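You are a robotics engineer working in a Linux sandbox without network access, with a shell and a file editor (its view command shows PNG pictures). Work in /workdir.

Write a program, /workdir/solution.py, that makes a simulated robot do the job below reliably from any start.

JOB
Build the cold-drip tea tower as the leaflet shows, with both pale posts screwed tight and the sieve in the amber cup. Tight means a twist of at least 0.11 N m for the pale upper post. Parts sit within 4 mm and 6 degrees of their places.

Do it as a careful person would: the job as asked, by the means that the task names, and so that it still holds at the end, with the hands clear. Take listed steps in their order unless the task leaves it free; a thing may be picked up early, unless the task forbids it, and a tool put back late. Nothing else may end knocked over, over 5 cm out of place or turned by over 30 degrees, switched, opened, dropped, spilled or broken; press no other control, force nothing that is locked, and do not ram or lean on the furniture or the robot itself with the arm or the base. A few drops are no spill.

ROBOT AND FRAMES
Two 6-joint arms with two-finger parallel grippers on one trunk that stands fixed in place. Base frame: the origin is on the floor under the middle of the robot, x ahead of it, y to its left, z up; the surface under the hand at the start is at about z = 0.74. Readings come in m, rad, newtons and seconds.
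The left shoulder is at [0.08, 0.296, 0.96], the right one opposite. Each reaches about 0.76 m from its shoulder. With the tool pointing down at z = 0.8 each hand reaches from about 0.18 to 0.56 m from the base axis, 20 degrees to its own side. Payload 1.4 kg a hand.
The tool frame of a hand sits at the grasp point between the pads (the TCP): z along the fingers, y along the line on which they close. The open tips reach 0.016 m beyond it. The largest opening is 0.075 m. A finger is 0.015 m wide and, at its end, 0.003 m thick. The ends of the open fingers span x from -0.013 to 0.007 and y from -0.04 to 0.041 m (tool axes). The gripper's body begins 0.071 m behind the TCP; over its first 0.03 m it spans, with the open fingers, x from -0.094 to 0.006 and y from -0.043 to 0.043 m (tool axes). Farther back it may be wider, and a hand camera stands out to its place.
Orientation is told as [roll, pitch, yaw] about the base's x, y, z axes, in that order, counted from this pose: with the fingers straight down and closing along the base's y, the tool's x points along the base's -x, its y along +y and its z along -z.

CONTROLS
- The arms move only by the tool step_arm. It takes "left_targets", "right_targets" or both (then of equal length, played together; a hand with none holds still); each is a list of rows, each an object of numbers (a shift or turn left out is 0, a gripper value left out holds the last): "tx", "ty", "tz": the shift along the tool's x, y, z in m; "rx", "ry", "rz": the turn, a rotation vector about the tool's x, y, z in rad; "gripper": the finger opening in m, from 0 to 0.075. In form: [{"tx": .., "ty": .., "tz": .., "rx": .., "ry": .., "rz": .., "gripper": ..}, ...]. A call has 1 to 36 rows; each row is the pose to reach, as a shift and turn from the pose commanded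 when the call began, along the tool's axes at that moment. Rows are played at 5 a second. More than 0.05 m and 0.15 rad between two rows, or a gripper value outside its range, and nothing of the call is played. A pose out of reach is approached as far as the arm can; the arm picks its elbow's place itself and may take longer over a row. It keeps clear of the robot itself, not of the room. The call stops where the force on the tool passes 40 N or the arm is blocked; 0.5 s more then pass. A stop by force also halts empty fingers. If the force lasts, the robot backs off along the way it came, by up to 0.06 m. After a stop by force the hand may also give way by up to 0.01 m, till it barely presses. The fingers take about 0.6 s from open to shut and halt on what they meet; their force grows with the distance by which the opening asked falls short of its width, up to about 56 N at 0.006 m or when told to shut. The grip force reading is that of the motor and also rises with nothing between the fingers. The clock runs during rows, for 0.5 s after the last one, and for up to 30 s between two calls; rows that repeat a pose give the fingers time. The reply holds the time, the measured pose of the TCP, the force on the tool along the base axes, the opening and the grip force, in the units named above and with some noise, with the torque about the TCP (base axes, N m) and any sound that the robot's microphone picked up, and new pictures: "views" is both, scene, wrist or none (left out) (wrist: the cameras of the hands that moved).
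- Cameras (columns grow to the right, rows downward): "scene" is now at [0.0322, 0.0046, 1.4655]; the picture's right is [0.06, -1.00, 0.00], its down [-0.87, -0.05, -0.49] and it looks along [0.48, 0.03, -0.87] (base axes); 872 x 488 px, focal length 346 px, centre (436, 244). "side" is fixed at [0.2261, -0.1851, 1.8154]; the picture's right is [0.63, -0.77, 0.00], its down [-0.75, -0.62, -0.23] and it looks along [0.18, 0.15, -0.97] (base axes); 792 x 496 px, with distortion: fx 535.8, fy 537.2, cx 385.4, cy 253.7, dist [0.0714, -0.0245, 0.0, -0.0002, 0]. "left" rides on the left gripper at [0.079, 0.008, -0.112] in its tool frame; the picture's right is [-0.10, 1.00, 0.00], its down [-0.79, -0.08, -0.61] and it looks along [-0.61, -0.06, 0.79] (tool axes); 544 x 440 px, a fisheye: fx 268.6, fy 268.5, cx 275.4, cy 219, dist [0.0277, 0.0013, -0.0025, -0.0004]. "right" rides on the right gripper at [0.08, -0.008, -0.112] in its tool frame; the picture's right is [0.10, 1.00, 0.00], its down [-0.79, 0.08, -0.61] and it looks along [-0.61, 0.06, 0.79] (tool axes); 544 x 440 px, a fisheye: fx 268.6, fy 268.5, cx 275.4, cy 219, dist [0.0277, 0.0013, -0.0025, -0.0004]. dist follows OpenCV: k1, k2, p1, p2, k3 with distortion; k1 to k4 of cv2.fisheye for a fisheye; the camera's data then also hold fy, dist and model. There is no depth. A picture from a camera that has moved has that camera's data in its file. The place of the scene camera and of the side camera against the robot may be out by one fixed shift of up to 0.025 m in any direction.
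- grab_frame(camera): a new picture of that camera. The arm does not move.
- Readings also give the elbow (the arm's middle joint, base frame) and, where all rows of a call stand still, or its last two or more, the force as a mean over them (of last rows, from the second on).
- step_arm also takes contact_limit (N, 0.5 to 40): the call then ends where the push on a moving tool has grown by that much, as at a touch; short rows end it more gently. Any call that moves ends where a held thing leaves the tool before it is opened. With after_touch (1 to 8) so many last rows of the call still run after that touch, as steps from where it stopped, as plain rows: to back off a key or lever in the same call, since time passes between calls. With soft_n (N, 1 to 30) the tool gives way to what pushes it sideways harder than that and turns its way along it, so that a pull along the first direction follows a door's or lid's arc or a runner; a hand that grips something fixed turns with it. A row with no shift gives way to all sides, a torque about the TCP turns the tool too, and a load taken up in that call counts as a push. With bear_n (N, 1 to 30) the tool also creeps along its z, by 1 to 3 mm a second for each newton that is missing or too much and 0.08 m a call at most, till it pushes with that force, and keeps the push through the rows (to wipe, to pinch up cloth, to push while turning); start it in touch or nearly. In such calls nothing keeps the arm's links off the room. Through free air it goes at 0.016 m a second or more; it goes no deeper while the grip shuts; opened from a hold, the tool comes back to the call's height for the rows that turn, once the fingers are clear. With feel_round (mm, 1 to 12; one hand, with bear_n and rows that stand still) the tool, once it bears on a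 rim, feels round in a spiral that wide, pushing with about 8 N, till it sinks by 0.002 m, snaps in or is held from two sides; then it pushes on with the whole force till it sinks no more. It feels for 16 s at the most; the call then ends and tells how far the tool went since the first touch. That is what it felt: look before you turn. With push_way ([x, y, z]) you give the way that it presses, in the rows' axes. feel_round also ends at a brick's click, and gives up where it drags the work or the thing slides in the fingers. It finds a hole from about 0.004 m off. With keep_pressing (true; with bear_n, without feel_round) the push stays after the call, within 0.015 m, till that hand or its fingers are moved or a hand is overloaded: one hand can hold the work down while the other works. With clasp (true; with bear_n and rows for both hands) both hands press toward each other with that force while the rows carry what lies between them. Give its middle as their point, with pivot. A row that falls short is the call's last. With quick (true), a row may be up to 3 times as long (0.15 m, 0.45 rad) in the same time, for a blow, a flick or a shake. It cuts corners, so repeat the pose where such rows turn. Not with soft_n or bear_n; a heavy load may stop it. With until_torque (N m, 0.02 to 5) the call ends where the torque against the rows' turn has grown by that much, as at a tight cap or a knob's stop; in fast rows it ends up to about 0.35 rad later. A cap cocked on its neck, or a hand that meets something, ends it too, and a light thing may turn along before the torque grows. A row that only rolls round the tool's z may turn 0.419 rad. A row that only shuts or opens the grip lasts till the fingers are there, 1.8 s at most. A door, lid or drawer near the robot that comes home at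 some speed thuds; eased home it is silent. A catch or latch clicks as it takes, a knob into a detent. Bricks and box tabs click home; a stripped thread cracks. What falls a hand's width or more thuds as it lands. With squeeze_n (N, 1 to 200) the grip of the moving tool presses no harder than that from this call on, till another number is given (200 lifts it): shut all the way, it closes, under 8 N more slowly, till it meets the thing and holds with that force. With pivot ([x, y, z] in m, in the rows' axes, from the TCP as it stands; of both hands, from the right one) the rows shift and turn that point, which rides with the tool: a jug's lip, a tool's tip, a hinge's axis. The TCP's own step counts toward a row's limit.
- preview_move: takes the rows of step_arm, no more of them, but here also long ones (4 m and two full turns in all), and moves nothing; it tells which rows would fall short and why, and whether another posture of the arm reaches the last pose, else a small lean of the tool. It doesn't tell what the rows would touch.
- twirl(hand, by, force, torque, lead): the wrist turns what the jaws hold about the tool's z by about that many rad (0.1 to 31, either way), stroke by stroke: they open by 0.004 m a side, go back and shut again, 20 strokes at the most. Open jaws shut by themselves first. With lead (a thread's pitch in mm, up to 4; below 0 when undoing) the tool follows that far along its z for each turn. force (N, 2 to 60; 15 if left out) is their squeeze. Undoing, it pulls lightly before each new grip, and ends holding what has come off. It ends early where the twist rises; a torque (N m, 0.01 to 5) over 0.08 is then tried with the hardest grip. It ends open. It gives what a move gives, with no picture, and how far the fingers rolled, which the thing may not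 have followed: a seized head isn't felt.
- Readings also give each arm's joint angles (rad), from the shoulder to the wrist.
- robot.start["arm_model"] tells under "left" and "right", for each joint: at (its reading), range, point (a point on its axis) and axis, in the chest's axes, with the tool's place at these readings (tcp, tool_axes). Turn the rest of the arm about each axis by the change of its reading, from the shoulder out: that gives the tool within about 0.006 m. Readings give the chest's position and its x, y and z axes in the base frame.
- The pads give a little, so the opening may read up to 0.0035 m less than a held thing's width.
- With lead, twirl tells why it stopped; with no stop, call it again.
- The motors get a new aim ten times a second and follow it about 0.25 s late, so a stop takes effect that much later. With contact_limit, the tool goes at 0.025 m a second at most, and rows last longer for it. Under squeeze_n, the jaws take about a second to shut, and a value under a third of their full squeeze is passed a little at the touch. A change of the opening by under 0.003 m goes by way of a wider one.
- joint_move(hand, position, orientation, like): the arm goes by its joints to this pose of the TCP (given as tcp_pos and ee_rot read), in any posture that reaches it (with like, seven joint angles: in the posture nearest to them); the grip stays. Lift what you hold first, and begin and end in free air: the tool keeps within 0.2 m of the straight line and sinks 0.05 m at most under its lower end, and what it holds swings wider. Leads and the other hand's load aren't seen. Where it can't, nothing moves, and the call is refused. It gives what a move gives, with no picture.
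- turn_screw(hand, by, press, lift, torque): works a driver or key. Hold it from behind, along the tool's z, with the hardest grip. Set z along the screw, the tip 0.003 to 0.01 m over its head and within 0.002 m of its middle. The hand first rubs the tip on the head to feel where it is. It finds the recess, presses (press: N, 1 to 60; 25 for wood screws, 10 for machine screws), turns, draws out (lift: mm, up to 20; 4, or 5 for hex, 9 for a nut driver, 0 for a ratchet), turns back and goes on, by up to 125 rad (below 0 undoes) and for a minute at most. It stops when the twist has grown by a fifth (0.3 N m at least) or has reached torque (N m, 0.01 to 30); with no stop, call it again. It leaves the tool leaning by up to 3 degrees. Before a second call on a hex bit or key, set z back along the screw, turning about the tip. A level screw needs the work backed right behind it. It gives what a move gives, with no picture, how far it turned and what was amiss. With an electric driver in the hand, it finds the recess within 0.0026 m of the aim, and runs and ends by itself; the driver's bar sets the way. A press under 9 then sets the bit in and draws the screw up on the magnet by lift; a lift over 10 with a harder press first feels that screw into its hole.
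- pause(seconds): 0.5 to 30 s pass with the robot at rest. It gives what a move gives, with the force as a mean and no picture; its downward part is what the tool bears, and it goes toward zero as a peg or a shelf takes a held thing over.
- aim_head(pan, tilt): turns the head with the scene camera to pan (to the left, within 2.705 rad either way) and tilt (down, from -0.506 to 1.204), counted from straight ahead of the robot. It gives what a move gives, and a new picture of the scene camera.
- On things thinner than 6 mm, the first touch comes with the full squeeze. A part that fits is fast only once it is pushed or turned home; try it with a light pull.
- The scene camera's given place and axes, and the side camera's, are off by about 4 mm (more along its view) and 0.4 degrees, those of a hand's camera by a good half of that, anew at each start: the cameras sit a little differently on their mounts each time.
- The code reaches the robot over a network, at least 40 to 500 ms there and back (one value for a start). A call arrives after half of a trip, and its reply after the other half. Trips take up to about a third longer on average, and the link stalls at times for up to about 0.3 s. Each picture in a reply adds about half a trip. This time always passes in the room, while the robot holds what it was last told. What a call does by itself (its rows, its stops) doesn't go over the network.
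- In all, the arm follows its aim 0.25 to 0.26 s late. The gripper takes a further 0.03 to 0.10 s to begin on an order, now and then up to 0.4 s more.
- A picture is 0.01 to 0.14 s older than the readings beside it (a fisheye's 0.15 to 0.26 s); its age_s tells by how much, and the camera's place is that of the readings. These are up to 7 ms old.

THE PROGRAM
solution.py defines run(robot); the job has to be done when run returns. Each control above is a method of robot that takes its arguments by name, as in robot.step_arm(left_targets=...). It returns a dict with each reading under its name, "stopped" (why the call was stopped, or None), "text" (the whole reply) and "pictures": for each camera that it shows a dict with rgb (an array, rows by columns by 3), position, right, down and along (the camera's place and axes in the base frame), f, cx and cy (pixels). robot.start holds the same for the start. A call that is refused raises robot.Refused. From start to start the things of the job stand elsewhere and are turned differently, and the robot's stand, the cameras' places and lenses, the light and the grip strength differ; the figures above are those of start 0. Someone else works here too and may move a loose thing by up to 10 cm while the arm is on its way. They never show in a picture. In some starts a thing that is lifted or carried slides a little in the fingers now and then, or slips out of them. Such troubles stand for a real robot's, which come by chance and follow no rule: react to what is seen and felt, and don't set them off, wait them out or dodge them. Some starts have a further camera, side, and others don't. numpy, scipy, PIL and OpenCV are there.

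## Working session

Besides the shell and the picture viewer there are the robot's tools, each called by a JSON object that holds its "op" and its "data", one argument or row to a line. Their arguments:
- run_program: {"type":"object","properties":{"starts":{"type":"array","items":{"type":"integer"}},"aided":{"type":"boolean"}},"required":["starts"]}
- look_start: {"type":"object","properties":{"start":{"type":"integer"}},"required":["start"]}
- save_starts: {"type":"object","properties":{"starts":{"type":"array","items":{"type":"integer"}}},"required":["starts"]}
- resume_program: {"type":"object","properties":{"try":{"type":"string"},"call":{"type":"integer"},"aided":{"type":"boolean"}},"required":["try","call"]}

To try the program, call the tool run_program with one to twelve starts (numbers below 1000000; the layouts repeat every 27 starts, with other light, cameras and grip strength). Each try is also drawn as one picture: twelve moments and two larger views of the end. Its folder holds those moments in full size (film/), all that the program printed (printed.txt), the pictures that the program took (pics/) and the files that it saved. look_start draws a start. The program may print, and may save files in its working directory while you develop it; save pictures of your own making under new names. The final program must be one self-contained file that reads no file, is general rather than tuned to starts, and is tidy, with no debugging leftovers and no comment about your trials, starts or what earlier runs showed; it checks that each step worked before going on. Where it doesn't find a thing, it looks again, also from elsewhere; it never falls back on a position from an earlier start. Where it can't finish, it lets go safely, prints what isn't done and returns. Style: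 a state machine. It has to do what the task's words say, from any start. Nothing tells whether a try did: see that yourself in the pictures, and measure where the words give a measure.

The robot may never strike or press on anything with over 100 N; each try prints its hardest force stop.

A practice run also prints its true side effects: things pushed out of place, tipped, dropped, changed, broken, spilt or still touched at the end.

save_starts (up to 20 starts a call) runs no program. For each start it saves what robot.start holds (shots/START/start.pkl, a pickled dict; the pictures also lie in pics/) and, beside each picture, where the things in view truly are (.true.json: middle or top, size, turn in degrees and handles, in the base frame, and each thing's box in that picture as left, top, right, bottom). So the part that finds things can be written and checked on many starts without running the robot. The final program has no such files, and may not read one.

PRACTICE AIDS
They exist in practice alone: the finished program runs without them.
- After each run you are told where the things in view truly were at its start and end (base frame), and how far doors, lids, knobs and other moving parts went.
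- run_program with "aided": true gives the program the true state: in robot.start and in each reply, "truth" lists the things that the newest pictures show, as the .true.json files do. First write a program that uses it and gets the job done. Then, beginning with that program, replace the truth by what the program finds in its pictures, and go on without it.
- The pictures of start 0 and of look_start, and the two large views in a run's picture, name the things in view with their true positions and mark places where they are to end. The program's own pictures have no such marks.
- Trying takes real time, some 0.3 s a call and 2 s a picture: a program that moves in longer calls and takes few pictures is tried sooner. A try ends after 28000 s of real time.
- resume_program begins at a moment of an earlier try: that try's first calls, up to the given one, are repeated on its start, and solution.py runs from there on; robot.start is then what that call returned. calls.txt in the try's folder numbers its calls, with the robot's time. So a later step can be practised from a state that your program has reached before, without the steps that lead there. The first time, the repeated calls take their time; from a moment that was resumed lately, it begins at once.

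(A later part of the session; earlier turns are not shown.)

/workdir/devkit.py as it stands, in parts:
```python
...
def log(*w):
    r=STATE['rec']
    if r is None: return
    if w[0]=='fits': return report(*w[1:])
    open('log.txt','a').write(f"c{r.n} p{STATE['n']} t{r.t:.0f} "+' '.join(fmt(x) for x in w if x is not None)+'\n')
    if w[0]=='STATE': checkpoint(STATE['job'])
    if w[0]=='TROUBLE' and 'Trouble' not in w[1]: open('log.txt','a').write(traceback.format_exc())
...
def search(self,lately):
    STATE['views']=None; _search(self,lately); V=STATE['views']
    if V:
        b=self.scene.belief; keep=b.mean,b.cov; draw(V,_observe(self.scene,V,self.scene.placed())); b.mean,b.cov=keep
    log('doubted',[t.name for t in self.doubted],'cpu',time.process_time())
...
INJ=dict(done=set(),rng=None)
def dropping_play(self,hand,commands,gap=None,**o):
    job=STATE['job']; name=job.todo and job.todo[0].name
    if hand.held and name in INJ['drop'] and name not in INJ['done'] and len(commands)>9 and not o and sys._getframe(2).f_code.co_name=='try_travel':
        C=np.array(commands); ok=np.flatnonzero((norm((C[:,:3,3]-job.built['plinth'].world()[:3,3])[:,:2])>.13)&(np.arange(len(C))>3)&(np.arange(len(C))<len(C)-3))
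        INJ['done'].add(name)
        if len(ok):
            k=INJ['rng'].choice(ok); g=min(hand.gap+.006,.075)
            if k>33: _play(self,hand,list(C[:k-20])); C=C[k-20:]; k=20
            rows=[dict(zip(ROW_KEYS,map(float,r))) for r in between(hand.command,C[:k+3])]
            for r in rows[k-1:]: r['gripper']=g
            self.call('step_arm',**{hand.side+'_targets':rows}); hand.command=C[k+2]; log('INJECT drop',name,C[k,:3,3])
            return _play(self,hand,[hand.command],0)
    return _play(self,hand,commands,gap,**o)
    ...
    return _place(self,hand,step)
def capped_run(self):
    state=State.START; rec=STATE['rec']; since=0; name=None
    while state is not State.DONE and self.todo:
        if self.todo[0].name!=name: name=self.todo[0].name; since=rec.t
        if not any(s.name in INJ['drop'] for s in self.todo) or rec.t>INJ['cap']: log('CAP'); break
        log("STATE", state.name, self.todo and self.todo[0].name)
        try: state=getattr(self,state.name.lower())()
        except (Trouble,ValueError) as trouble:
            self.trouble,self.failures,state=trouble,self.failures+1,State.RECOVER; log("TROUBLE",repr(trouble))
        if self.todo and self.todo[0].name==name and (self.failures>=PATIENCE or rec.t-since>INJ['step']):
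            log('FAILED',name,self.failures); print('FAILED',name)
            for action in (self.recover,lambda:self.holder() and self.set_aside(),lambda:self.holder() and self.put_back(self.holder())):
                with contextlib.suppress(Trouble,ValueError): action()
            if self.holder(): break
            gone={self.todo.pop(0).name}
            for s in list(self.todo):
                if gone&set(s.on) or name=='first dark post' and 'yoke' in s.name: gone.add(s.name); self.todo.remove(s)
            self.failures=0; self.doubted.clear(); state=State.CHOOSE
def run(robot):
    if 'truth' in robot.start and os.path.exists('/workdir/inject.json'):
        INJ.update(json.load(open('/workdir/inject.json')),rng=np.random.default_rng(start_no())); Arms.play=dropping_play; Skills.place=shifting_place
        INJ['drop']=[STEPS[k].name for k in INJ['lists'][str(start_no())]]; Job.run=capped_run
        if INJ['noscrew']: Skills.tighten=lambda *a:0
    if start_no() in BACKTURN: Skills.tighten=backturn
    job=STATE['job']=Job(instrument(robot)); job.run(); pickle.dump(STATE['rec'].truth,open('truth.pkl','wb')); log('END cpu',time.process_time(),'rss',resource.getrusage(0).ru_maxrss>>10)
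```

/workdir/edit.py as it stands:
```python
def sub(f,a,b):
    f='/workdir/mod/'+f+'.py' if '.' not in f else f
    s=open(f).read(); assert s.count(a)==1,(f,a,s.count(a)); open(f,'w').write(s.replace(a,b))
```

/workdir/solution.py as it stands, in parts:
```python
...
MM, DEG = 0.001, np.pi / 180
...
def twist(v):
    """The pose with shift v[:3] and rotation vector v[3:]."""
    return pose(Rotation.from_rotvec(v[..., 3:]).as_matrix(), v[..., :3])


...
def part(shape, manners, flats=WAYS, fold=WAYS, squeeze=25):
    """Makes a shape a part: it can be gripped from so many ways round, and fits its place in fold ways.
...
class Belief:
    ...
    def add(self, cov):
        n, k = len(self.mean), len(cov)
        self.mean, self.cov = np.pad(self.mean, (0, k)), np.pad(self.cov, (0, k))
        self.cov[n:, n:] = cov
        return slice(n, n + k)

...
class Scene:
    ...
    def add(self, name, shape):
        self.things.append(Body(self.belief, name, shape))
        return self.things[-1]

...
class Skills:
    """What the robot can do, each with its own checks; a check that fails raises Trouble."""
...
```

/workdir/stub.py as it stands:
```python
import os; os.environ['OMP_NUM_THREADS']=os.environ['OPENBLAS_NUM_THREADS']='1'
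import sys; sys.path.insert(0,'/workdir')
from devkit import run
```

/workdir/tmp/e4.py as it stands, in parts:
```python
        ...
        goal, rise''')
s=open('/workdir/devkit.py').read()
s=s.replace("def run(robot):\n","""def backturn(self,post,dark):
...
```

```bash
cd /workdir; python3 - <<'E'
import glob,re
n=0
for f in sorted(glob.glob('runs/02[14567]_*/log.txt')):
    L=open(f).read().split('\n'); step=''
    for i,l in enumerate(L):
        if 'STATE' in l: step=l.split('STATE')[1]
        m=re.search(r'in hand \(([^)]*)\)',l)
        if m:
            v=[float(x) for x in m.group(1).split()]; n+=1
            if v[1]>v[0]+.02: print(f[5:18],step,l[:80])
        if 'left the tool' in l and 'KEY' not in l: print(f[5:18],step,l[:100])
print(n)
E
cat lie.py | head -40
```

```text
021_start40/l  DELIVER first dark post c142 p61 t246 in hand (0.564 0.718 0.658)
024_start80/l  TAKE upper yoke c482 p129 t993 in hand (0.24 0.445)
025_start57/l  TAKE beaker c42 p18 t153 in hand (0.273 0.51)
026_start119/  TAKE lid c680 p187 t1210 stop step_arm stopped in row 1 (right hand): the held thing left the tool; the comma
027_start432/  DELIVER lower yoke c176 p57 t347 stop step_arm stopped in row 14 (left hand): the held thing left the tool; the command
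027_start432/  DELIVER blue flask c739 p189 t1453 stop step_arm stopped in row 8 (left hand): the held thing left the tool; the comman
866
# planner feasibility for parts that lie anyhow: python3 lie.py NAME tiltindex n
import os; os.environ['OMP_NUM_THREADS']=os.environ['OPENBLAS_NUM_THREADS']='1'
from devkit import *
name,ti,n=sys.argv[1],int(sys.argv[2]),int(sys.argv[3]); rng=np.random.default_rng(1); out=[]; ims=[]
def top(sc,part):
    g=np.stack(np.meshgrid(np.arange(.8,.1,-.002),np.arange(.6,-.4,-.002),indexing='ij'),-1); im=np.zeros(g.shape[:2]+(3,),np.uint8)
    for z in (.744,.7495,.755,.762,.78,.82):
        P=np.dstack([g,np.full(g.shape[:2],z)]).reshape(-1,3)
        for t in sc.placed():
            m=(t.shape.distance(apply(inv(t.world()),P))<0).reshape(g.shape[:2]); im[m]=(255,0,0) if t is part else int(60+min(195,(z-.744)*4000))
    for h in sc.hands.values(): cv2.circle(im,(int((.6-shoulder(h.side)[1])/.002),345),5,(0,255,0),-1)
    u=apply(part.world(),np.array([[0,0,part.shape.high[2]]]))[0]; cv2.circle(im,(int((.6-u[1])/.002),int((.8-u[0])/.002)),3,(255,255,0),-1)
    return im
runs=sorted(glob.glob('runs/02[67]_start*'))
for i in range(n):
    run=runs[i%len(runs)]; L=[l for l in open(run+'/log.txt') if 'STATE TAKE '+name in l]
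    j=restore(run[5:]+'/ck/'+L[0].split()[0][1:]+'.pkl',None); part=j.plan.part; shape=part.shape; sc=j.scene
    a,b=middle(shape,part.world()),j.built['plinth'].world()[:3,3]
    for _ in range(999):
        p=a+(b-a)*rng.uniform(0,.8)+rng.normal(0,.03,3); T=resting(shape,np.array([[p[0],p[1],rng.uniform(-3.14,3.14),ti]]))[0]
        pts=apply(T,shape.spheres[:,:3]); on=[t for t in sc.placed() if t.shape is BOARD and (t.shape.distance(apply(inv(t.world()),pts*[1,1,0]+[0,0,.744]))<0).all()]
        if on: T=shift(z=.008)@T; pts=apply(T,shape.spheres[:,:3])
        if p[0]>.2 and all((t.shape.distance(apply(inv(t.world()),pts))-shape.spheres[:,3]).min()>-.002 for t in sc.placed() if t is not part): break
    part.put(T,spread(1,1,1,1)); j.glance=lambda:0; res='X'; t0=time.process_time()
    for f in (0,3,5,6,7):
        j.failures=f
        try: j.choose(); res=('d' if j.stopover is None else 's')+'%.1f'%j.plan.rating+'!'*(f>0); break
        except Trouble as e: pass
    if res=='X': res+='(%.2f,%.2f,%s)'%(p[0],p[1],max(take_option(sc,h,part,T).ratings.max() for h in j.hands)>-99)
    out.append(res)
    if res[0]=='X' and len(sys.argv)>4: ims.append(top(sc,part))
print(name,shape.tilts[ti]/DEG,' '.join(out),'cpu %.0f'%time.process_time())
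if ims: tile(ims,4)
```

```bash
cd /workdir; python3 - <<'E'
from edit import sub
sub('devkit.py','''[:,:2])>.13)&(np.arange(len(C))>3)&(np.arange(len(C))<len(C)-3))''','''[:,:2])>INJ['near'])&(np.arange(len(C))>1)&(np.arange(len(C))<len(C)-3))''')
sub('devkit.py','''def capped_run(self):
''','''_pick=Skills.pick_up
def sliding_pick(self,plan):
    _pick(self,plan); name=self.todo[0].name
    if name not in INJ['drop'] and ('s',name) not in INJ['done'] and INJ['rng'].random()<INJ['slide']:
        INJ['done'].add(('s',name)); v=INJ['rng'].normal(size=6).clip(-1.7,1.7)*[3*MM,0,3*MM,0,6*DEG,0]; plan.part.base=twist(v)@plan.part.base; log('INJECT slide',name,v)
def capped_run(self):
''')
sub('devkit.py','''Job.run=capped_run
''','''Job.run=capped_run; Skills.pick_up=sliding_pick
''')
import json
json.dump(dict(lists={840:[0,1,2,3,4,5],845:[3,4,5,6,7,8],849:[6,7,8,9,10],852:[0,3,6,9,10],856:[1,2,4,5,7],861:[0,7,8,9,10]},plinth=[],noscrew=True,cap=1800,step=520,near=.05,slide=.6),open('inject.json','w'))
E
python3 lie.py "lower yoke" 1 12; python3 lie.py "upper yoke" 2 8; cp stub.py solution.py
```

```text
lower yoke 25.0 d-1.0 d-0.5 d-0.5 d-0.5 d-0.6 d-0.8 d-0.5 d-0.5 d-0.7 d-0.8 d-0.4 d-0.5 cpu 15
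upper yoke 45.0 d-1.0 d-0.7 d-1.0 d-0.8 d-1.0 d-0.9 d-0.9 d-0.7 cpu 4
```

{"op": "run_program", "data": {
  "starts": [840,845,849,852,856,861],
  "aided": true
}}

```text
start 840: the program ran to its end; ended at 1264 s after 493 calls; force stops 0; side effects: tower low on the floor; picture: runs/032_start840/film.png
truly, at the start (base frame, m): tower plinth middle [0.315, 0.029, 0.755], turned 3.0 degrees; dark lower post middle [0.479, 0.369, 0.811], turned -95.0 degrees; dark lower post middle [0.474, 0.31, 0.811], turned -95.0 degrees; wooden yoke middle [0.379, 0.28, 0.754], turned 67.0 degrees; wooden yoke middle [0.513, 0.049, 0.746], turned -21.0 degrees; glass beaker middle [0.277, -0.353, 0.769], turned -7.0 degrees; amber brewing cup middle [0.518, -0.415, 0.77], turned -105.0 degrees; steel sieve middle [0.558, -0.134, 0.765], turned -15.0 degrees; blue water flask middle [0.537, -0.329, 0.776], turned -80.0 degrees; wooden flask lid middle [0.268, -0.238, 0.754], turned -1.0 degrees; pale upper post middle [0.467, 0.24, 0.795], turned 85.0 degrees; pale upper post middle [0.461, 0.18, 0.795], turned 85.0 degrees; glassware board middle [0.416, -0.258, 0.75], turned -90.0 degrees; post board middle [0.406, 0.281, 0.753], turned -95.0 degrees; tower leaflet middle [0.758, -0.143, 0.873], turned -80.0 degrees
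truly, at the end (base frame, m): tower plinth middle [0.315, 0.029, 0.755], turned 3.0 degrees; dark lower post middle [0.253, 0.026, 0.81], turned 92.0 degrees; dark lower post middle [0.143, 0.135, 0.011], turned 91.0 degrees; wooden yoke middle [0.379, 0.28, 0.754], turned 67.0 degrees; wooden yoke middle [0.513, 0.049, 0.746], turned -21.0 degrees; glass beaker middle [0.314, 0.029, 0.795], turned 9.0 degrees; amber brewing cup middle [0.518, -0.415, 0.77], turned -105.0 degrees; steel sieve middle [0.558, -0.134, 0.765], turned -15.0 degrees; blue water flask middle [0.537, -0.329, 0.776], turned -80.0 degrees; wooden flask lid middle [0.268, -0.238, 0.754], turned -1.0 degrees; pale upper post middle [0.253, 0.026, 0.91], turned 77.0 degrees; pale upper post middle [0.461, 0.18, 0.795], turned 85.0 degrees; glassware board middle [0.416, -0.258, 0.75], turned -90.0 degrees; tower leaflet middle [0.758, -0.143, 0.873], turned -80.0 degrees; post board middle [0.406, 0.281, 0.753], turned -95.0 degrees
trouble: the beaker slipped
done: beaker
trouble: the dark post slipped
done: first dark post
trouble: the second dark post is not to be found
trouble: the second dark post is not to be found
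trouble: not where it was: dark post
trouble: the dark post does not show
FAILED second dark post
trouble: the dark post does not show
trouble: the pale post slipped
trouble: not where it was: dark post
done: first pale post

start 845: the program ran to its end; ended at 1242 s after 659 calls; force stops 0; side effects: none; picture: runs/032_start845/film.png
truly, at the start (base frame, m): tower plinth middle [0.549, 0.006, 0.755], turned 98.0 degrees; dark lower post middle [0.511, 0.362, 0.811], turned -89.0 degrees; dark lower post middle [0.513, 0.302, 0.811], turned -89.0 degrees; wooden yoke middle [0.387, 0.229, 0.754], turned -89.0 degrees; wooden yoke middle [0.448, 0.301, 0.754], turned -89.0 degrees; glass beaker middle [0.329, -0.134, 0.769], turned -13.0 degrees; amber brewing cup middle [0.44, -0.303, 0.778], turned -82.0 degrees; steel sieve middle [0.589, -0.326, 0.765], turned -82.0 degrees; blue water flask middle [0.44, -0.389, 0.787], turned -26.0 degrees; wooden flask lid middle [0.356, 0.027, 0.754], turned 8.0 degrees; pale upper post middle [0.514, 0.232, 0.795], turned 91.0 degrees; pale upper post middle [0.515, 0.172, 0.795], turned 91.0 degrees; post board middle [0.448, 0.266, 0.753], turned -89.0 degrees; glassware board middle [0.466, -0.258, 0.75], turned -90.0 degrees
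truly, at the end (base frame, m): tower plinth middle [0.549, 0.006, 0.755], turned 98.0 degrees; dark lower post middle [0.559, -0.056, 0.81], turned -81.0 degrees; dark lower post middle [0.54, 0.067, 0.81], turned -82.0 degrees; wooden yoke middle [0.55, 0.006, 0.852], turned -81.0 degrees; wooden yoke middle [0.55, 0.006, 0.947], turned -82.0 degrees; glass beaker middle [0.551, 0.005, 0.795], turned 13.0 degrees; amber brewing cup middle [0.514, -0.11, 0.778], turned -42.0 degrees; steel sieve middle [0.589, -0.326, 0.765], turned -82.0 degrees; blue water flask middle [0.44, -0.389, 0.787], turned -26.0 degrees; wooden flask lid middle [0.356, 0.027, 0.754], turned 8.0 degrees; pale upper post middle [0.559, -0.056, 0.91], turned 55.0 degrees; pale upper post middle [0.54, 0.067, 0.91], turned 128.0 degrees; tower leaflet middle [0.779, -0.221, 0.873], turned -104.0 degrees; glassware board middle [0.466, -0.258, 0.75], turned -90.0 degrees; post board middle [0.448, 0.266, 0.753], turned -89.0 degrees
done: beaker
done: first dark post
done: second dark post
trouble: the yoke slipped
done: lower yoke
trouble: the pale post slipped
done: first pale post
trouble: the pale post slipped
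trouble: no grasp brings the second pale post to its place
trouble: no grasp brings the second pale post to its place
trouble: a pose is out of reach
done: second pale post
trouble: the amber cup slipped
trouble: the amber cup is not to be found
trouble: the amber cup is not to be found
FAILED amber cup
trouble: the amber cup is not to be found
trouble: the yoke slipped
done: upper yoke

start 849: the program ran to its end; ended at 1581 s after 806 calls; force stops 0; side effects: none; picture: runs/032_start849/film.png
truly, at the start (base frame, m): tower plinth middle [0.474, 0.085, 0.755], turned -152.0 degrees; dark lower post middle [0.481, 0.477, 0.811], turned -90.0 degrees; dark lower post middle [0.481, 0.417, 0.811], turned -90.0 degrees; wooden yoke middle [0.281, 0.405, 0.746], turned -101.0 degrees; wooden yoke middle [0.399, 0.415, 0.754], turned -113.0 degrees; glass beaker middle [0.484, -0.092, 0.777], turned -172.0 degrees; amber brewing cup middle [0.587, -0.147, 0.77], turned 176.0 degrees; steel sieve middle [0.59, -0.285, 0.765], turned 146.0 degrees; blue water flask middle [0.434, -0.277, 0.784], turned -4.0 degrees; wooden flask lid middle [0.348, -0.187, 0.762], turned 14.0 degrees; pale upper post middle [0.481, 0.347, 0.795], turned 90.0 degrees; pale upper post middle [0.481, 0.287, 0.795], turned 90.0 degrees; glassware board middle [0.416, -0.158, 0.75], turned -90.0 degrees; post board middle [0.416, 0.382, 0.753], turned -90.0 degrees; tower leaflet middle [0.755, -0.131, 0.873], turned -88.0 degrees
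truly, at the end (base frame, m): tower plinth middle [0.474, 0.085, 0.755], turned -152.0 degrees; dark lower post middle [0.419, 0.055, 0.81], turned -152.0 degrees; dark lower post middle [0.528, 0.114, 0.81], turned -152.0 degrees; wooden yoke middle [0.474, 0.085, 0.947], turned -152.0 degrees; wooden yoke middle [0.474, 0.084, 0.852], turned -152.0 degrees; glass beaker middle [0.474, 0.087, 0.795], turned -129.0 degrees; amber brewing cup middle [0.475, 0.084, 0.866], turned 110.0 degrees; steel sieve middle [0.633, -0.083, 0.755], turned -83.0 degrees; blue water flask middle [0.474, 0.085, 0.966], turned -14.0 degrees; wooden flask lid middle [0.475, 0.085, 1.01], turned 26.0 degrees; pale upper post middle [0.528, 0.114, 0.91], turned 29.0 degrees; pale upper post middle [0.419, 0.055, 0.91], turned 59.0 degrees; glassware board middle [0.416, -0.158, 0.75], turned -90.0 degrees; tower leaflet middle [0.755, -0.131, 0.873], turned -88.0 degrees; post board middle [0.416, 0.382, 0.753], turned -90.0 degrees
done: beaker
done: first dark post
done: second dark post
trouble: not where it was: yoke
done: lower yoke
done: first pale post
done: second pale post
trouble: the amber cup slipped
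done: amber cup
trouble: the sieve slipped
trouble: not where it was: sieve
trouble: not where it was: sieve
trouble: the sieve does not show
trouble: not where it was: sieve
trouble: the sieve does not show
FAILED sieve
trouble: the sieve does not show
trouble: the yoke slipped
done: upper yoke
trouble: the blue flask slipped
done: blue flask
trouble: the lid slipped
done: lid

start 852: the program ran to its end; ended at 1406 s after 791 calls; force stops 0; side effects: none; picture: runs/032_start852/film.png
truly, at the start (base frame, m): tower plinth middle [0.427, -0.036, 0.755], turned -67.0 degrees; dark lower post middle [0.431, 0.327, 0.811], turned -90.0 degrees; dark lower post middle [0.431, 0.267, 0.811], turned -90.0 degrees; wooden yoke middle [0.191, 0.177, 0.746], turned 108.0 degrees; wooden yoke middle [0.366, 0.267, 0.754], turned -90.0 degrees; glass beaker middle [0.262, -0.369, 0.777], turned -77.0 degrees; amber brewing cup middle [0.514, -0.232, 0.77], turned -125.0 degrees; steel sieve middle [0.523, -0.45, 0.765], turned 68.0 degrees; blue water flask middle [0.205, -0.115, 0.768], turned 86.0 degrees; wooden flask lid middle [0.367, -0.469, 0.756], turned -88.0 degrees; pale upper post middle [0.431, 0.197, 0.795], turned 90.0 degrees; pale upper post middle [0.431, 0.137, 0.795], turned 90.0 degrees; glassware board middle [0.308, -0.313, 0.75], turned -81.0 degrees; post board middle [0.366, 0.232, 0.753], turned -90.0 degrees; tower leaflet middle [0.687, -0.211, 0.873], turned -86.0 degrees
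truly, at the end (base frame, m): tower plinth middle [0.427, -0.036, 0.755], turned -67.0 degrees; dark lower post middle [0.403, 0.022, 0.81], turned -158.0 degrees; dark lower post middle [0.451, -0.093, 0.81], turned -158.0 degrees; wooden yoke middle [0.426, -0.035, 0.947], turned -67.0 degrees; wooden yoke middle [0.428, -0.036, 0.852], turned -67.0 degrees; glass beaker middle [0.426, -0.034, 0.795], turned 139.0 degrees; amber brewing cup middle [0.428, -0.035, 0.866], turned 151.0 degrees; steel sieve middle [0.428, -0.036, 0.887], turned 106.0 degrees; blue water flask middle [0.426, -0.035, 0.966], turned 15.0 degrees; wooden flask lid middle [0.426, -0.034, 1.01], turned -8.0 degrees; pale upper post middle [0.403, 0.022, 0.91], turned 96.0 degrees; pale upper post middle [0.451, -0.093, 0.91], turned 37.0 degrees; post board middle [0.366, 0.232, 0.753], turned -90.0 degrees; tower leaflet middle [0.687, -0.211, 0.873], turned -86.0 degrees; glassware board middle [0.308, -0.313, 0.75], turned -81.0 degrees
trouble: the beaker slipped
done: beaker
done: first dark post
done: second dark post
trouble: the yoke slipped
done: lower yoke
done: first pale post
done: second pale post
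trouble: the amber cup slipped
done: amber cup
done: sieve
trouble: there is no other place for the yoke
done: upper yoke
trouble: the blue flask slipped
done: blue flask
trouble: the lid slipped
done: lid

start 856: the program ran to its end; ended at 1952 s after 787 calls; force stops 0; side effects: none; picture: runs/032_start856/film.png
truly, at the start (base frame, m): tower plinth middle [0.564, 0.171, 0.755], turned -66.0 degrees; dark lower post middle [0.581, 0.527, 0.811], turned -90.0 degrees; dark lower post middle [0.581, 0.467, 0.811], turned -90.0 degrees; wooden yoke middle [0.371, 0.267, 0.746], turned 112.0 degrees; wooden yoke middle [0.516, 0.467, 0.754], turned -90.0 degrees; glass beaker middle [0.399, 0.072, 0.769], turned -167.0 degrees; amber brewing cup middle [0.438, -0.104, 0.778], turned -107.0 degrees; steel sieve middle [0.65, -0.045, 0.765], turned -64.0 degrees; blue water flask middle [0.338, -0.17, 0.776], turned 120.0 degrees; wooden flask lid middle [0.461, -0.206, 0.762], turned 73.0 degrees; pale upper post middle [0.581, 0.397, 0.795], turned 90.0 degrees; pale upper post middle [0.581, 0.337, 0.795], turned 90.0 degrees; glassware board middle [0.482, -0.12, 0.75], turned -95.0 degrees; post board middle [0.516, 0.432, 0.753], turned -90.0 degrees
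truly, at the end (base frame, m): tower plinth middle [0.582, 0.108, 0.755], turned -57.0 degrees; dark lower post middle [0.467, 0.036, 0.758], turned -173.0 degrees; dark lower post middle [0.656, 0.008, 0.766], turned 43.0 degrees; wooden yoke middle [0.37, 0.267, 0.746], turned 112.0 degrees; wooden yoke middle [0.644, -0.066, 0.77], turned 47.0 degrees; glass beaker middle [0.582, 0.106, 0.795], turned -87.0 degrees; amber brewing cup middle [0.438, -0.106, 0.778], turned -107.0 degrees; steel sieve middle [0.677, -0.055, 0.765], turned -80.0 degrees; blue water flask middle [0.338, -0.17, 0.776], turned 120.0 degrees; wooden flask lid middle [0.46, -0.208, 0.762], turned 73.0 degrees; pale upper post middle [0.571, 0.038, 0.777], turned 142.0 degrees; pale upper post middle [0.665, 0.225, 0.751], turned 133.0 degrees; post board middle [0.516, 0.432, 0.753], turned -90.0 degrees; glassware board middle [0.482, -0.122, 0.75], turned -95.0 degrees
done: beaker
trouble: the dark post slipped
done: first dark post
trouble: the dark post slipped
trouble: no grasp brings the second dark post to its place
trouble: no grasp brings the second dark post to its place
trouble: no grasp brings the second dark post to its place
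trouble: no grasp brings the second dark post to its place
trouble: the dark post has slid in the fingers
trouble: the dark post slipped
done: second dark post
done: lower yoke
trouble: the pale post slipped
trouble: not where it was: pale post
trouble: the pale post does not show
trouble: not where it was: pale post
FAILED first pale post
trouble: not where it was: pale post
trouble: not where it was: plinth
trouble: not where it was: pale post
trouble: not where it was: pale post, sieve
trouble: the pale post does not show
trouble: the pale post slipped
trouble: no grasp brings the second pale post to its place
FAILED second pale post
trouble: no grasp brings the second pale post to its place

start 861: the program ran to its end; ended at 1164 s after 702 calls; force stops 0; side effects: none; picture: runs/032_start861/film.png
truly, at the start (base frame, m): tower plinth middle [0.441, 0.065, 0.755], turned -49.0 degrees; dark lower post middle [0.481, 0.427, 0.811], turned -90.0 degrees; dark lower post middle [0.481, 0.367, 0.811], turned -90.0 degrees; wooden yoke middle [0.259, 0.306, 0.746], turned -102.0 degrees; wooden yoke middle [0.464, 0.508, 0.746], turned 5.0 degrees; glass beaker middle [0.268, -0.102, 0.769], turned -138.0 degrees; amber brewing cup middle [0.419, -0.264, 0.778], turned 157.0 degrees; steel sieve middle [0.429, -0.124, 0.773], turned 60.0 degrees; blue water flask middle [0.521, -0.436, 0.768], turned 104.0 degrees; wooden flask lid middle [0.273, 0.074, 0.754], turned 86.0 degrees; pale upper post middle [0.481, 0.297, 0.795], turned 90.0 degrees; pale upper post middle [0.481, 0.237, 0.795], turned 90.0 degrees; post board middle [0.416, 0.332, 0.753], turned -90.0 degrees; glassware board middle [0.467, -0.227, 0.75], turned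 -84.0 degrees
truly, at the end (base frame, m): tower plinth middle [0.441, 0.065, 0.755], turned -49.0 degrees; dark lower post middle [0.4, 0.112, 0.81], turned -138.0 degrees; dark lower post middle [0.482, 0.019, 0.81], turned -138.0 degrees; wooden yoke middle [0.441, 0.066, 0.947], turned 132.0 degrees; wooden yoke middle [0.442, 0.065, 0.852], turned -48.0 degrees; glass beaker middle [0.442, 0.066, 0.795], turned -166.0 degrees; amber brewing cup middle [0.443, 0.065, 0.866], turned -115.0 degrees; steel sieve middle [0.443, 0.066, 0.887], turned -95.0 degrees; blue water flask middle [0.442, 0.066, 0.966], turned -161.0 degrees; wooden flask lid middle [0.442, 0.066, 1.01], turned 108.0 degrees; pale upper post middle [0.482, 0.019, 0.91], turned 102.0 degrees; pale upper post middle [0.4, 0.111, 0.91], turned 69.0 degrees; post board middle [0.416, 0.332, 0.753], turned -90.0 degrees; glassware board middle [0.467, -0.227, 0.75], turned -84.0 degrees; tower leaflet middle [0.754, -0.066, 0.873], turned -95.0 degrees
trouble: the beaker slipped
done: beaker
done: first dark post
done: second dark post
done: lower yoke
done: first pale post
done: second pale post
done: amber cup
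trouble: the sieve slipped
done: sieve
trouble: the yoke slipped
done: upper yoke
trouble: the blue flask slipped
done: blue flask
trouble: the lid slipped
done: lid
```

```bash
cd /workdir; cp solution_029.py solution.py
```

```text
(no output)
```

```bash
cd /workdir; for s in 840 845 849 856; do echo == $s; grep -E "INJECT|TROUBLE|FAILED|TRUTH|CAP|find | plan " runs/032_start$s/log.txt | awk 'f||/INJECT drop/{f=1;print}' | cut -c1-130 | awk '{k=$4" "$5" "$7" "$8" "$9; if(k!=p)print; p=k}' | head -75; done
```

```text
== 840
c37 p15 t110 INJECT drop beaker [0.283 -0.297 0.832]
c38 p15 t113 TROUBLE Trouble('the beaker slipped')
c44 p15 t118 find beaker 0.622 True ([0.265 -0.327 0.769] 0.0528)
c46 p19 t136 plan right -0.378 15 0.054 False
c89 p33 t196 plan left -0.477 30 0.021 False
c108 p38 t234 TRUTH dark lower post [0.143 0.136 0.012] off 882 tilt 91 yaw -124
c108 p38 t234 INJECT drop first dark post [0.264 0.053 0.881]
c109 p38 t236 TROUBLE Trouble('the dark post slipped')
c115 p38 t240 find dark post 0.45 False False
c127 p44 t293 find dark post 0.515 False ([0.335 0.067 0.808] 4.51)
c132 p47 t308 find dark post 0.45 False False
c137 p50 t330 find dark post 0.508 False ([0.310 0.067 0.807] 4.2)
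c142 p53 t347 find dark post 0.512 False ([0.306 0.068 0.806] 4.47)
c147 p56 t362 find dark post 0.522 False ([0.306 0.068 0.805] 4.44)
c152 p59 t378 find dark post 0.553 False ([0.304 0.068 0.804] 5.14)
c157 p62 t393 find dark post 0.45 False False
c159 p66 t408 plan left -0.443 30 0.021 False
c203 p80 t471 TROUBLE Trouble('the second dark post is not to be found')
c209 p80 t476 find dark post 0.45 False False
c221 p86 t517 find dark post 0.458 False ([0.341 -0.010 0.806] 2.07)
c226 p89 t534 find dark post 0.45 False False
c248 p105 t628 TROUBLE Trouble('the second dark post is not to be found')
c253 p105 t632 find dark post 0.45 False False
c265 p111 t684 find dark post 0.57 False ([0.335 0.067 0.808] 4.05)
c270 p114 t702 find dark post 0.45 False False
c275 p117 t724 find dark post 0.587 False ([0.330 0.067 0.807] 3.93)
c280 p120 t739 find dark post 0.608 False ([0.327 0.067 0.807] 3.91)
c285 p123 t754 find dark post 0.615 False ([0.318 0.067 0.805] 5.83)
c290 p126 t769 find dark post 0.67 True ([0.315 0.067 0.805] 7.83)
c292 p130 t776 plan left -0.975 65 0.021 False
c298 p132 t789 TROUBLE Trouble('not where it was: dark post')
c304 p132 t795 find dark post 0.45 False False
c316 p138 t843 find dark post 0.484 False ([0.252 0.012 0.805] 0.12)
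c321 p141 t862 find dark post 0.45 False False
c326 p144 t881 find dark post 0.675 True ([0.315 0.067 0.805] 8.17)
c328 p148 t891 plan left -1.01 35 0.021 False
c336 p151 t903 TROUBLE Trouble('the dark post does not show')
c342 p151 t909 find dark post 0.45 False False
c359 p160 t973 find dark post 0.668 True ([0.314 0.067 0.805] 8.75)
c361 p164 t982 plan left -0.945 35 0.021 False
c369 p167 t998 TROUBLE Trouble('the dark post does not show')
c369 p167 t998 FAILED second dark post 13
c373 p168 t1003 plan left -0.442 30 0.021 False
c391 p173 t1033 INJECT drop first pale post [0.371 0.131 0.928]
c392 p173 t1034 TROUBLE Trouble('the pale post slipped')
c398 p173 t1039 find pale post 0.68 True ([0.401 0.166 0.795] 0.175)
c400 p177 t1054 plan left -0.397 30 0.021 False
c443 p190 t1114 TROUBLE Trouble('not where it was: dark post')
c449 p190 t1120 find dark post 0.45 False False
c455 p193 t1142 find dark post 0.605 False ([0.257 0.066 0.809] 0.546)
c460 p196 t1158 find dark post 0.45 False False
c466 p199 t1178 find dark post 0.59 False ([0.335 0.066 0.809] 4.45)
c471 p202 t1191 find dark post 0.45 False False
c476 p205 t1209 find dark post 0.595 False ([0.335 0.066 0.808] 4.22)
c481 p208 t1224 find dark post 0.45 False False
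c486 p211 t1240 find dark post 0.59 False ([0.334 0.066 0.809] 4.32)
c491 p214 t1253 find dark post 0.611 False ([0.310 0.066 0.807] 4.6)
== 845
c170 p54 t275 INJECT drop lower yoke [0.452 0.228 0.901]
c171 p54 t276 TROUBLE Trouble('the yoke slipped')
c177 p54 t281 find yoke 0.807 True ([0.470 0.259 0.754] 0.896)
c179 p58 t294 plan left -0.644 38 0.0595 False
c228 p72 t360 plan right -0.641 60 0.021 False
c248 p77 t392 INJECT drop first pale post [0.525 0.146 0.918]
c249 p77 t394 TROUBLE Trouble('the pale post slipped')
c255 p77 t398 find pale post 0.45 False False
c261 p80 t420 find pale post 0.562 False ([0.494 0.116 0.757] 76.7)
c266 p83 t434 find pale post 0.593 True ([0.492 0.116 0.759] 75.4)
c268 p87 t447 plan left -0.791 45 0.021 False
c313 p101 t503 plan left -1.08 65 0.021 False
c331 p106 t532 INJECT drop second pale post [0.500 0.080 0.918]
c332 p106 t534 TROUBLE Trouble('the pale post slipped')
c338 p106 t538 find pale post 0.45 False False
c344 p109 t561 find pale post 0.677 True ([0.540 0.107 0.751] 89.6)
c346 p113 t571 plan left -inf 0 0.021 False
c346 p113 t571 TROUBLE Trouble('no grasp brings the second pale post to its place')
c351 p113 t575 find pale post 0.681 True ([0.539 0.107 0.751] 89.4)
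c353 p117 t583 plan left -inf 0 0.021 False
c353 p117 t583 TROUBLE Trouble('no grasp brings the second pale post to its place')
c358 p117 t588 find pale post 0.672 True ([0.539 0.107 0.751] 89.4)
c360 p121 t595 plan left -4.77 75 0.021 True
c377 p125 t619 TROUBLE Trouble('a pose is out of reach')
c381 p126 t629 TRUTH pale upper post [0.428 -0.020 0.772] off 150 tilt 91 yaw -173
c399 p131 t647 plan left -1.87 75 0.021 False
c443 p145 t712 plan right -0.686 57 0.053 False
c461 p150 t740 TRUTH amber brewing cup [0.514 -0.110 0.778] off 207 tilt 30 yaw -42
c461 p150 t740 INJECT drop amber cup [0.492 -0.059 1.007]
c462 p150 t744 TROUBLE Trouble('the amber cup slipped')
c469 p150 t749 find amber cup 0.45 False False
c491 p162 t829 find amber cup 0.455 False ([0.524 -0.110 0.772] 63.9)
c496 p165 t842 find amber cup 0.45 False False
c503 p172 t874 TROUBLE Trouble('the amber cup is not to be found')
c508 p172 t878 find amber cup 0.45 False False
c530 p184 t962 find amber cup 0.477 False ([0.528 -0.116 0.760] 100)
c535 p187 t976 find amber cup 0.45 False False
c547 p197 t1022 TROUBLE Trouble('the amber cup is not to be found')
c552 p197 t1026 find amber cup 0.45 False False
c564 p203 t1076 find amber cup 0.461 False ([0.526 -0.116 0.760] 107)
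c569 p206 t1090 find amber cup 0.45 False False
c586 p219 t1144 TROUBLE Trouble('the amber cup is not to be found')
c586 p219 t1144 FAILED amber cup 16
c589 p220 t1148 plan left -1.09 45 0.057 False
c608 p225 t1174 INJECT drop upper yoke [0.505 0.243 0.910]
c609 p225 t1175 TROUBLE Trouble('the yoke slipped')
c615 p225 t1180 find yoke 0.626 True ([0.518 0.225 0.767] 3.88)
c617 p229 t1190 plan left -0.47 45 0.0595 False
c659 p242 t1242 CAP
== 849
c321 p100 t522 INJECT drop amber cup [0.527 0.043 1.002]
c322 p100 t526 TROUBLE Trouble('the amber cup slipped')
c328 p100 t531 find amber cup 0.581 False ([0.364 -0.050 0.776] 0.343)
c333 p103 t548 find amber cup 0.699 True ([0.364 -0.050 0.779] 0.138)
c335 p107 t558 plan left -0.669 57 0.053 False
c383 p121 t631 plan right -0.957 45 0.014 False
c402 p126 t665 TRUTH steel sieve [0.634 -0.085 0.755] off 205 tilt 109 yaw -84
c402 p126 t665 INJECT drop sieve [0.533 0.013 0.950]
c403 p126 t666 TROUBLE Trouble('the sieve slipped')
c409 p126 t672 find sieve 0.45 False False
c436 p141 t783 find sieve 0.452 True ([0.461 0.482 0.761] 116)
c438 p145 t798 plan left -2.78 75 0.0454 True
c443 p147 t810 TROUBLE Trouble('not where it was: sieve')
c449 p147 t816 find sieve 0.45 False False
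c461 p153 t859 find sieve 0.535 True ([0.486 0.500 0.762] 109)
c463 p157 t872 plan left -2.82 75 0.0454 True
c468 p159 t884 TROUBLE Trouble('not where it was: sieve')
c474 p159 t890 find sieve 0.45 False False
c480 p162 t910 find sieve 0.497 True ([0.484 0.498 0.761] 114)
c482 p166 t925 plan left -3.67 75 0.0454 True
c490 p169 t942 TROUBLE Trouble('the sieve does not show')
c496 p169 t948 find sieve 0.45 False False
c513 p178 t1007 find sieve 0.491 True ([0.487 0.393 0.759] 108)
c515 p182 t1020 plan left -3.17 65 0.0454 True
c520 p184 t1031 TROUBLE Trouble('not where it was: sieve')
c526 p184 t1037 find sieve 0.45 False False
c543 p193 t1102 find sieve 0.548 True ([0.483 0.394 0.756] 109)
c545 p197 t1117 plan left -3.66 75 0.0454 True
c553 p200 t1134 TROUBLE Trouble('the sieve does not show')
c559 p200 t1140 find sieve 0.45 False False
c576 p209 t1197 find sieve 0.551 True ([0.486 0.494 0.758] 113)
c576 p212 t1197 FAILED sieve 6
c579 p213 t1209 plan left -1.03 30 0.057 False
c595 p217 t1233 TRUTH wooden yoke [0.286 0.405 0.746] off 5 tilt 0 yaw -97
c599 p218 t1241 TRUTH wooden yoke [0.509 0.246 0.753] off 152 tilt 15 yaw -146
c599 p218 t1241 INJECT drop upper yoke [0.527 0.243 0.957]
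c600 p218 t1243 TROUBLE Trouble('the yoke slipped')
c606 p218 t1248 find yoke 0.761 True ([0.505 0.241 0.757] 16.3)
c608 p222 t1258 plan left -0.351 38 0.0595 False
c654 p236 t1326 plan right -0.496 52 0.0575 False
c674 p241 t1360 INJECT drop blue flask [0.466 -0.241 0.873]
c675 p241 t1364 TROUBLE Trouble('the blue flask slipped')
c681 p241 t1369 find blue flask 0.582 False ([0.429 -0.280 0.785] 0.958)
c686 p244 t1389 find blue flask 0.738 True ([0.431 -0.281 0.784] 0.253)
c688 p248 t1405 plan right -0.451 52 0.0575 False
c736 p262 t1470 plan left -0.593 45 0.0185 False
c756 p267 t1506 INJECT drop lid [0.405 -0.122 0.908]
c757 p267 t1508 TROUBLE Trouble('the lid slipped')
c763 p267 t1513 find lid 0.637 True ([0.370 -0.172 0.761] 0.237)
c765 p271 t1522 plan left -0.494 45 0.0185 False
== 856
c71 p23 t140 INJECT drop first dark post [0.546 0.414 0.929]
c72 p23 t141 TROUBLE Trouble('the dark post slipped')
c78 p23 t146 find dark post 0.568 True ([0.559 0.346 0.759] 91.7)
c80 p27 t165 plan left -0.493 45 0.021 False
c126 p41 t233 plan left -6.12 105 0.0073 True
c146 p46 t278 TRUTH dark lower post [0.436 0.278 0.754] off 129 tilt 93 yaw 68
c146 p46 t278 INJECT drop second dark post [0.437 0.241 0.799]
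c147 p46 t279 TROUBLE Trouble('the dark post slipped')
c153 p46 t284 find dark post 0.539 True ([0.440 0.282 0.752] 91.2)
c155 p50 t304 plan left -inf 0 0.021 False
c155 p50 t304 TROUBLE Trouble('no grasp brings the second dark post to its place')
c161 p50 t311 find dark post 0.508 True ([0.439 0.282 0.752] 92.7)
c163 p54 t332 plan left -inf 0 0.021 False
c163 p54 t332 TROUBLE Trouble('no grasp brings the second dark post to its place')
c169 p54 t339 find dark post 0.495 True ([0.439 0.281 0.754] 93.7)
c171 p58 t354 plan left -inf 0 0.021 False
c171 p58 t354 TROUBLE Trouble('no grasp brings the second dark post to its place')
c177 p58 t361 find dark post 0.517 True ([0.439 0.281 0.754] 93.8)
c179 p62 t378 plan left -inf 0 0.021 False
c179 p62 t378 TROUBLE Trouble('no grasp brings the second dark post to its place')
c184 p62 t383 find dark post 0.494 True ([0.439 0.281 0.754] 93)
c186 p66 t400 plan left -4.26 120 0.021 True
c204 p71 t434 TRUTH dark lower post [0.524 -0.074 0.799] off 302 tilt 66 yaw 18
c206 p72 t435 TROUBLE Trouble('the dark post has slid in the fingers')
c228 p78 t473 plan right -6.92 120 0.021 True
c244 p82 t507 TROUBLE Trouble('the dark post slipped')
c251 p82 t513 find dark post 0.567 True ([0.470 0.071 0.749] 88.9)
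c253 p86 t533 plan left -4.39 120 0.021 True
c291 p96 t603 plan left -2.07 75 0.021 False
c335 p110 t673 plan left -0.492 38 0.0595 False
c353 p115 t704 INJECT slide lower yoke [0.2 0.0 -0.5 mm -0.0 -10.2 0.0 deg]
c385 p124 t754 plan left -0.473 45 0.021 False
c403 p129 t783 TRUTH pale upper post [0.582 0.442 0.777] off 48.5 tilt 66 yaw 90
c403 p129 t783 INJECT drop first pale post [0.560 0.266 0.916]
c404 p129 t784 TROUBLE Trouble('the pale post slipped')
c410 p129 t790 find pale post 0.45 False False
c416 p132 t819 find pale post 0.788 True ([0.553 0.359 0.756] 89.7)
c418 p136 t834 plan left -0.47 45 0.021 False
c423 p138 t842 TROUBLE Trouble('not where it was: pale post')
c429 p138 t848 find pale post 0.45 False False
c463 p160 t991 plan left -0.576 45 0.021 False
c471 p163 t1006 TROUBLE Trouble('the pale post does not show')
c477 p163 t1013 find pale post 0.45 False False
c489 p169 t1064 find pale post 0.454 False ([0.772 0.804 0.749] 92.4)
c493 p172 t1080 find pale post 0.45 False False
c515 p188 t1175 plan left -0.915 45 0.021 False
c518 p189 t1184 TROUBLE Trouble('not where it was: pale post')
c524 p189 t1190 find pale post 0.45 False False
c530 p192 t1209 find pale post 0.673 True ([0.585 0.443 0.776] 70.5)
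c532 p196 t1221 plan left -1.44 75 0.021 False
c569 p207 t1278 FAILED first pale post 4
c573 p208 t1284 plan left -0.514 60 0.021 False
c593 p213 t1320 TRUTH tower plinth [0.582 0.108 0.755] off 65.5 tilt 0 yaw -57
c593 p213 t1320 TRUTH dark lower post [0.623 0.052 0.813] off 70.2 tilt 9 yaw 33
c593 p213 t1320 TRUTH wooden yoke [0.592 0.095 0.873] off 81 tilt 18 yaw -52
c597 p215 t1328 TROUBLE Trouble('not where it was: plinth')
c604 p216 t1336 find plinth 0.531 False ([0.585 0.108 0.755] 0.00821)
c604 p216 t1336 find plinth 0.701 True ([0.585 0.108 0.755] 0.703)
c606 p219 t1352 TRUTH dark lower post [0.645 0.029 0.806] off 30 tilt 46 yaw 40
c606 p219 t1352 TRUTH wooden yoke [0.624 0.035 0.869] off 64.1 tilt 31 yaw -32
c611 p221 t1366 TRUTH dark lower post [0.643 0.025 0.805] off 4.58 tilt 48 yaw 38
c615 p223 t1371 TRUTH dark lower post [0.638 0.025 0.804] off 5.1 tilt 47 yaw 35
c616 p223 t1372 TRUTH dark lower post [0.631 0.024 0.807] off 7.68 tilt 42 yaw 31
c621 p223 t1378 TRUTH dark lower post [0.635 0.026 0.807] off 4.36 tilt 42 yaw 35
c625 p223 t1383 TRUTH dark lower post [0.634 0.029 0.810] off 4.36 tilt 38 yaw 36
c631 p225 t1390 TRUTH dark lower post [0.467 0.036 0.758] off 26 tilt 80 yaw -173
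c631 p225 t1390 TRUTH dark lower post [0.656 0.008 0.766] off 44.5 tilt 106 yaw 43
c631 p225 t1390 TRUTH wooden yoke [0.644 -0.066 0.770] off 138 tilt 105 yaw 47
c631 p225 t1390 TRUTH steel sieve [0.677 -0.055 0.765] off 28.8 tilt 0 yaw -80
c631 p225 t1390 TRUTH pale upper post [0.571 0.038 0.777] off 149 tilt 90 yaw 166
c635 p227 t1394 TROUBLE Trouble('not where it was: pale post')
c641 p227 t1401 find pale post 0.45 False False
c647 p230 t1430 find pale post 0.453 True ([0.571 0.037 0.793] 2.68)
c649 p234 t1448 plan left -0.933 60 0.021 False
c654 p236 t1458 TROUBLE Trouble('not where it was: pale post, sieve')
```

```bash
cd /workdir; sed -n '/^c530 /,/^c632 /p' runs/032_start856/log.txt | cut -c1-260; sed -n 569,597p runs/032_start856/calls.txt | tr '\n' ';'
```

```text
c530 p192 t1209 find pale post 0.673 True ([0.585 0.443 0.776] 70.5)
c530 p195 t1209 doubted () cpu 556
c530 p195 t1209 STATE CHOOSE first pale post
c532 p196 t1221 plan left -1.44 75 0.021 False
c532 p196 t1221 STATE TAKE first pale post
c537 p198 t1229 approach 0.06 True [-17.8 -62.9 -129.2 mm -0.3 2.0 -0.6 deg]
c540 p199 t1233 approach 0.03 True [-4.3 1.5 -60.0 mm 0.7 2.1 -0.6 deg]
c543 p200 t1237 approach 0.008 True [0.1 1.1 -30.2 mm 0.5 0.8 0.3 deg]
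c545 p200 t1241 short [-0.5 -0.2 -1.6 mm 0.3 0.3 0.1 deg]
c549 p201 t1246 in hand (0.699 0.659)
c549 p201 t1246 held 0.0205 [-0.1 0.0 -0.6 mm 0.3 -0.1 0.1 deg]
c549 p201 t1246 STATE DELIVER first pale post
c554 p203 t1258 in hand (0.802 0.76)
c558 p205 t1262 low (board r 0.245 0.734)
c559 p205 t1266 above (True True) [2.6 0.0 10.0 mm 0.1 -1.2 -0.1 deg]
c564 p205 t1272 feed -0.9,-0.4,8.9/9.5 -0.2,-0.1,7.3/7.5 0.2,0.6,6.5/5.5 0.9,-0.3,4.9/3.5 0.7,-0.6,-0.5/-1.5
c567 p207 t1273 low (board r 0.308 0.676)
c567 p207 t1273 seated [0.1 -0.0 0.0 mm -0.1 0.0 0.6 deg]
c569 p207 t1278 FAILED first pale post 4
c571 p207 t1282 STATE CHOOSE second pale post
c573 p208 t1284 plan left -0.514 60 0.021 False
c573 p208 t1284 STATE TAKE second pale post
c578 p210 t1292 approach 0.06 True [-0.5 1.5 -57.5 mm 1.6 0.5 0.7 deg]
c581 p211 t1295 approach 0.03 True [1.6 1.1 -60.0 mm -0.4 0.4 -0.1 deg]
c584 p212 t1299 approach 0.008 True [1.5 -0.9 -30.8 mm -1.6 0.4 -0.9 deg]
c586 p212 t1303 short [2.8 0.7 -0.5 mm 0.1 0.4 -0.1 deg]
c587 p212 t1304 short [-1.2 0.0 0.0 mm -0.1 0.1 0.1 deg]
c591 p213 t1310 low (yoke l 0.187 0.817)
c591 p213 t1310 in hand (0.822 0.782)
c591 p213 t1310 held 0.0205 [-0.9 -0.0 0.6 mm -0.5 0.4 0.2 deg]
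c591 p213 t1310 STATE DELIVER second pale post
c593 p213 t1320 TRUTH tower plinth [0.582 0.108 0.755] off 65.5 tilt 0 yaw -57
c593 p213 t1320 TRUTH dark lower post [0.623 0.052 0.813] off 70.2 tilt 9 yaw 33
c593 p213 t1320 TRUTH wooden yoke [0.592 0.095 0.873] off 81 tilt 18 yaw -52
c597 p213 t1328 again plinth -0.258
c597 p213 t1328 again sieve 0.388
c597 p215 t1328 low (dark post r 0.104 0.657) (plinth r 0.242 0.641) (yoke r 0.185 0.735) (board r 0.335 0.755)
c597 p215 t1328 TROUBLE Trouble('not where it was: plinth')
c597 p215 t1328 STATE RECOVER second pale post
c600 p216 t1334 in hand (0.241 0.703)
c600 p216 t1334 STATE SURVEY second pale post
c604 p216 t1336 find plinth 0.531 False ([0.585 0.108 0.755] 0.00821)
c604 p216 t1336 find plinth 0.701 True ([0.585 0.108 0.755] 0.703)
c604 p219 t1336 doubted () cpu 576
c604 p219 t1336 STATE DELIVER second pale post
c606 p219 t1352 TRUTH dark lower post [0.645 0.029 0.806] off 30 tilt 46 yaw 40
c606 p219 t1352 TRUTH wooden yoke [0.624 0.035 0.869] off 64.1 tilt 31 yaw -32
c610 p221 t1361 low (dark post r 0.154 0.667) (yoke r 0.168 0.638)
c610 p221 t1361 in hand (0.165 0.334)
c611 p221 t1366 TRUTH dark lower post [0.643 0.025 0.805] off 4.58 tilt 48 yaw 38
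c614 p223 t1367 low (dark post r 0.161 0.667) (pale post l 0.311 0.895) (pale post r 0.173 0.738) (yoke r 0.192 0.633) (beaker r 0.269 0.533)
c615 p223 t1371 TRUTH dark lower post [0.638 0.025 0.804] off 5.1 tilt 47 yaw 35
c615 p223 t1371 above (False False) [-1.4 -0.2 18.6 mm 0.3 1.1 0.2 deg]
c616 p223 t1372 TRUTH dark lower post [0.631 0.024 0.807] off 7.68 tilt 42 yaw 31
c621 p223 t1378 TRUTH dark lower post [0.635 0.026 0.807] off 4.36 tilt 42 yaw 35
c625 p223 t1383 TRUTH dark lower post [0.634 0.029 0.810] off 4.36 tilt 38 yaw 36
c627 p223 t1385 feed -0.7,-0.1,14.1/17.8 -0.1,-1.1,12.2/15.8 0.1,-0.7,11.8/14.1 0.5,-0.7,11.5/12.1 1.0,-0.7,11.2/10.1 1.5,-0.7,10.4/8.5 0.7,-1.2,10.0/7.9 -0.0,-0.7,9.2/6.6 0.3,-0.9,7.1/4.6 -0.5,-0.5,5.3/2.6 -0.3,0.5,1.6/0.6 -0.8,0.3,-0.8/-1.0
c630 p225 t1386 low (dark post r 0.231 0.605) (pale post l 0.225 0.865) (pale post r 0.191 0.748) (yoke l 0.0653 0.532) (yoke r 0.197 0.567) (beaker r 0.321 0.537) (leaflet l 0.434 0.545)
c630 p225 t1386 seated [0.9 -0.2 -1.5 mm 1.1 0.9 -0.5 deg]
c631 p225 t1390 TRUTH dark lower post [0.467 0.036 0.758] off 26 tilt 80 yaw -173
c631 p225 t1390 TRUTH dark lower post [0.656 0.008 0.766] off 44.5 tilt 106 yaw 43
c631 p225 t1390 TRUTH wooden yoke [0.644 -0.066 0.770] off 138 tilt 105 yaw 47
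c631 p225 t1390 TRUTH steel sieve [0.677 -0.055 0.765] off 28.8 tilt 0 yaw -80
c631 p225 t1390 TRUTH pale upper post [0.571 0.038 0.777] off 149 tilt 90 yaw 166
c632 p225 t1392 STATE INSPECT second pale post
569 1278.4 s step_arm;570 1281.2 s pause;571 1282.3 s step_arm;572 1283.6 s pause;573 1283.9 s grab_frame;574 1288.8 s step_arm;575 1290.0 s pause;576 1290.3 s grab_frame;577 1292.1 s pause;578 1292.4 s grab_frame;579 1294.0 s step_arm;580 1295.3 s pause;581 1295.7 s grab_frame;582 1297.9 s step_arm;583 1299.2 s pause;584 1299.5 s grab_frame;585 1301.9 s step_arm;586 1303.2 s step_arm;587 1304.4 s step_arm;588 1306.7 s step_arm;589 1309.0 s step_arm;590 1310.3 s pause;591 1310.5 s grab_frame;592 1318.3 s step_arm;593 1320.3 s step_arm;594 1326.3 s step_arm;595 1327.6 s pause;596 1327.9 s grab_frame;597 1328.3 s grab_frame;
```

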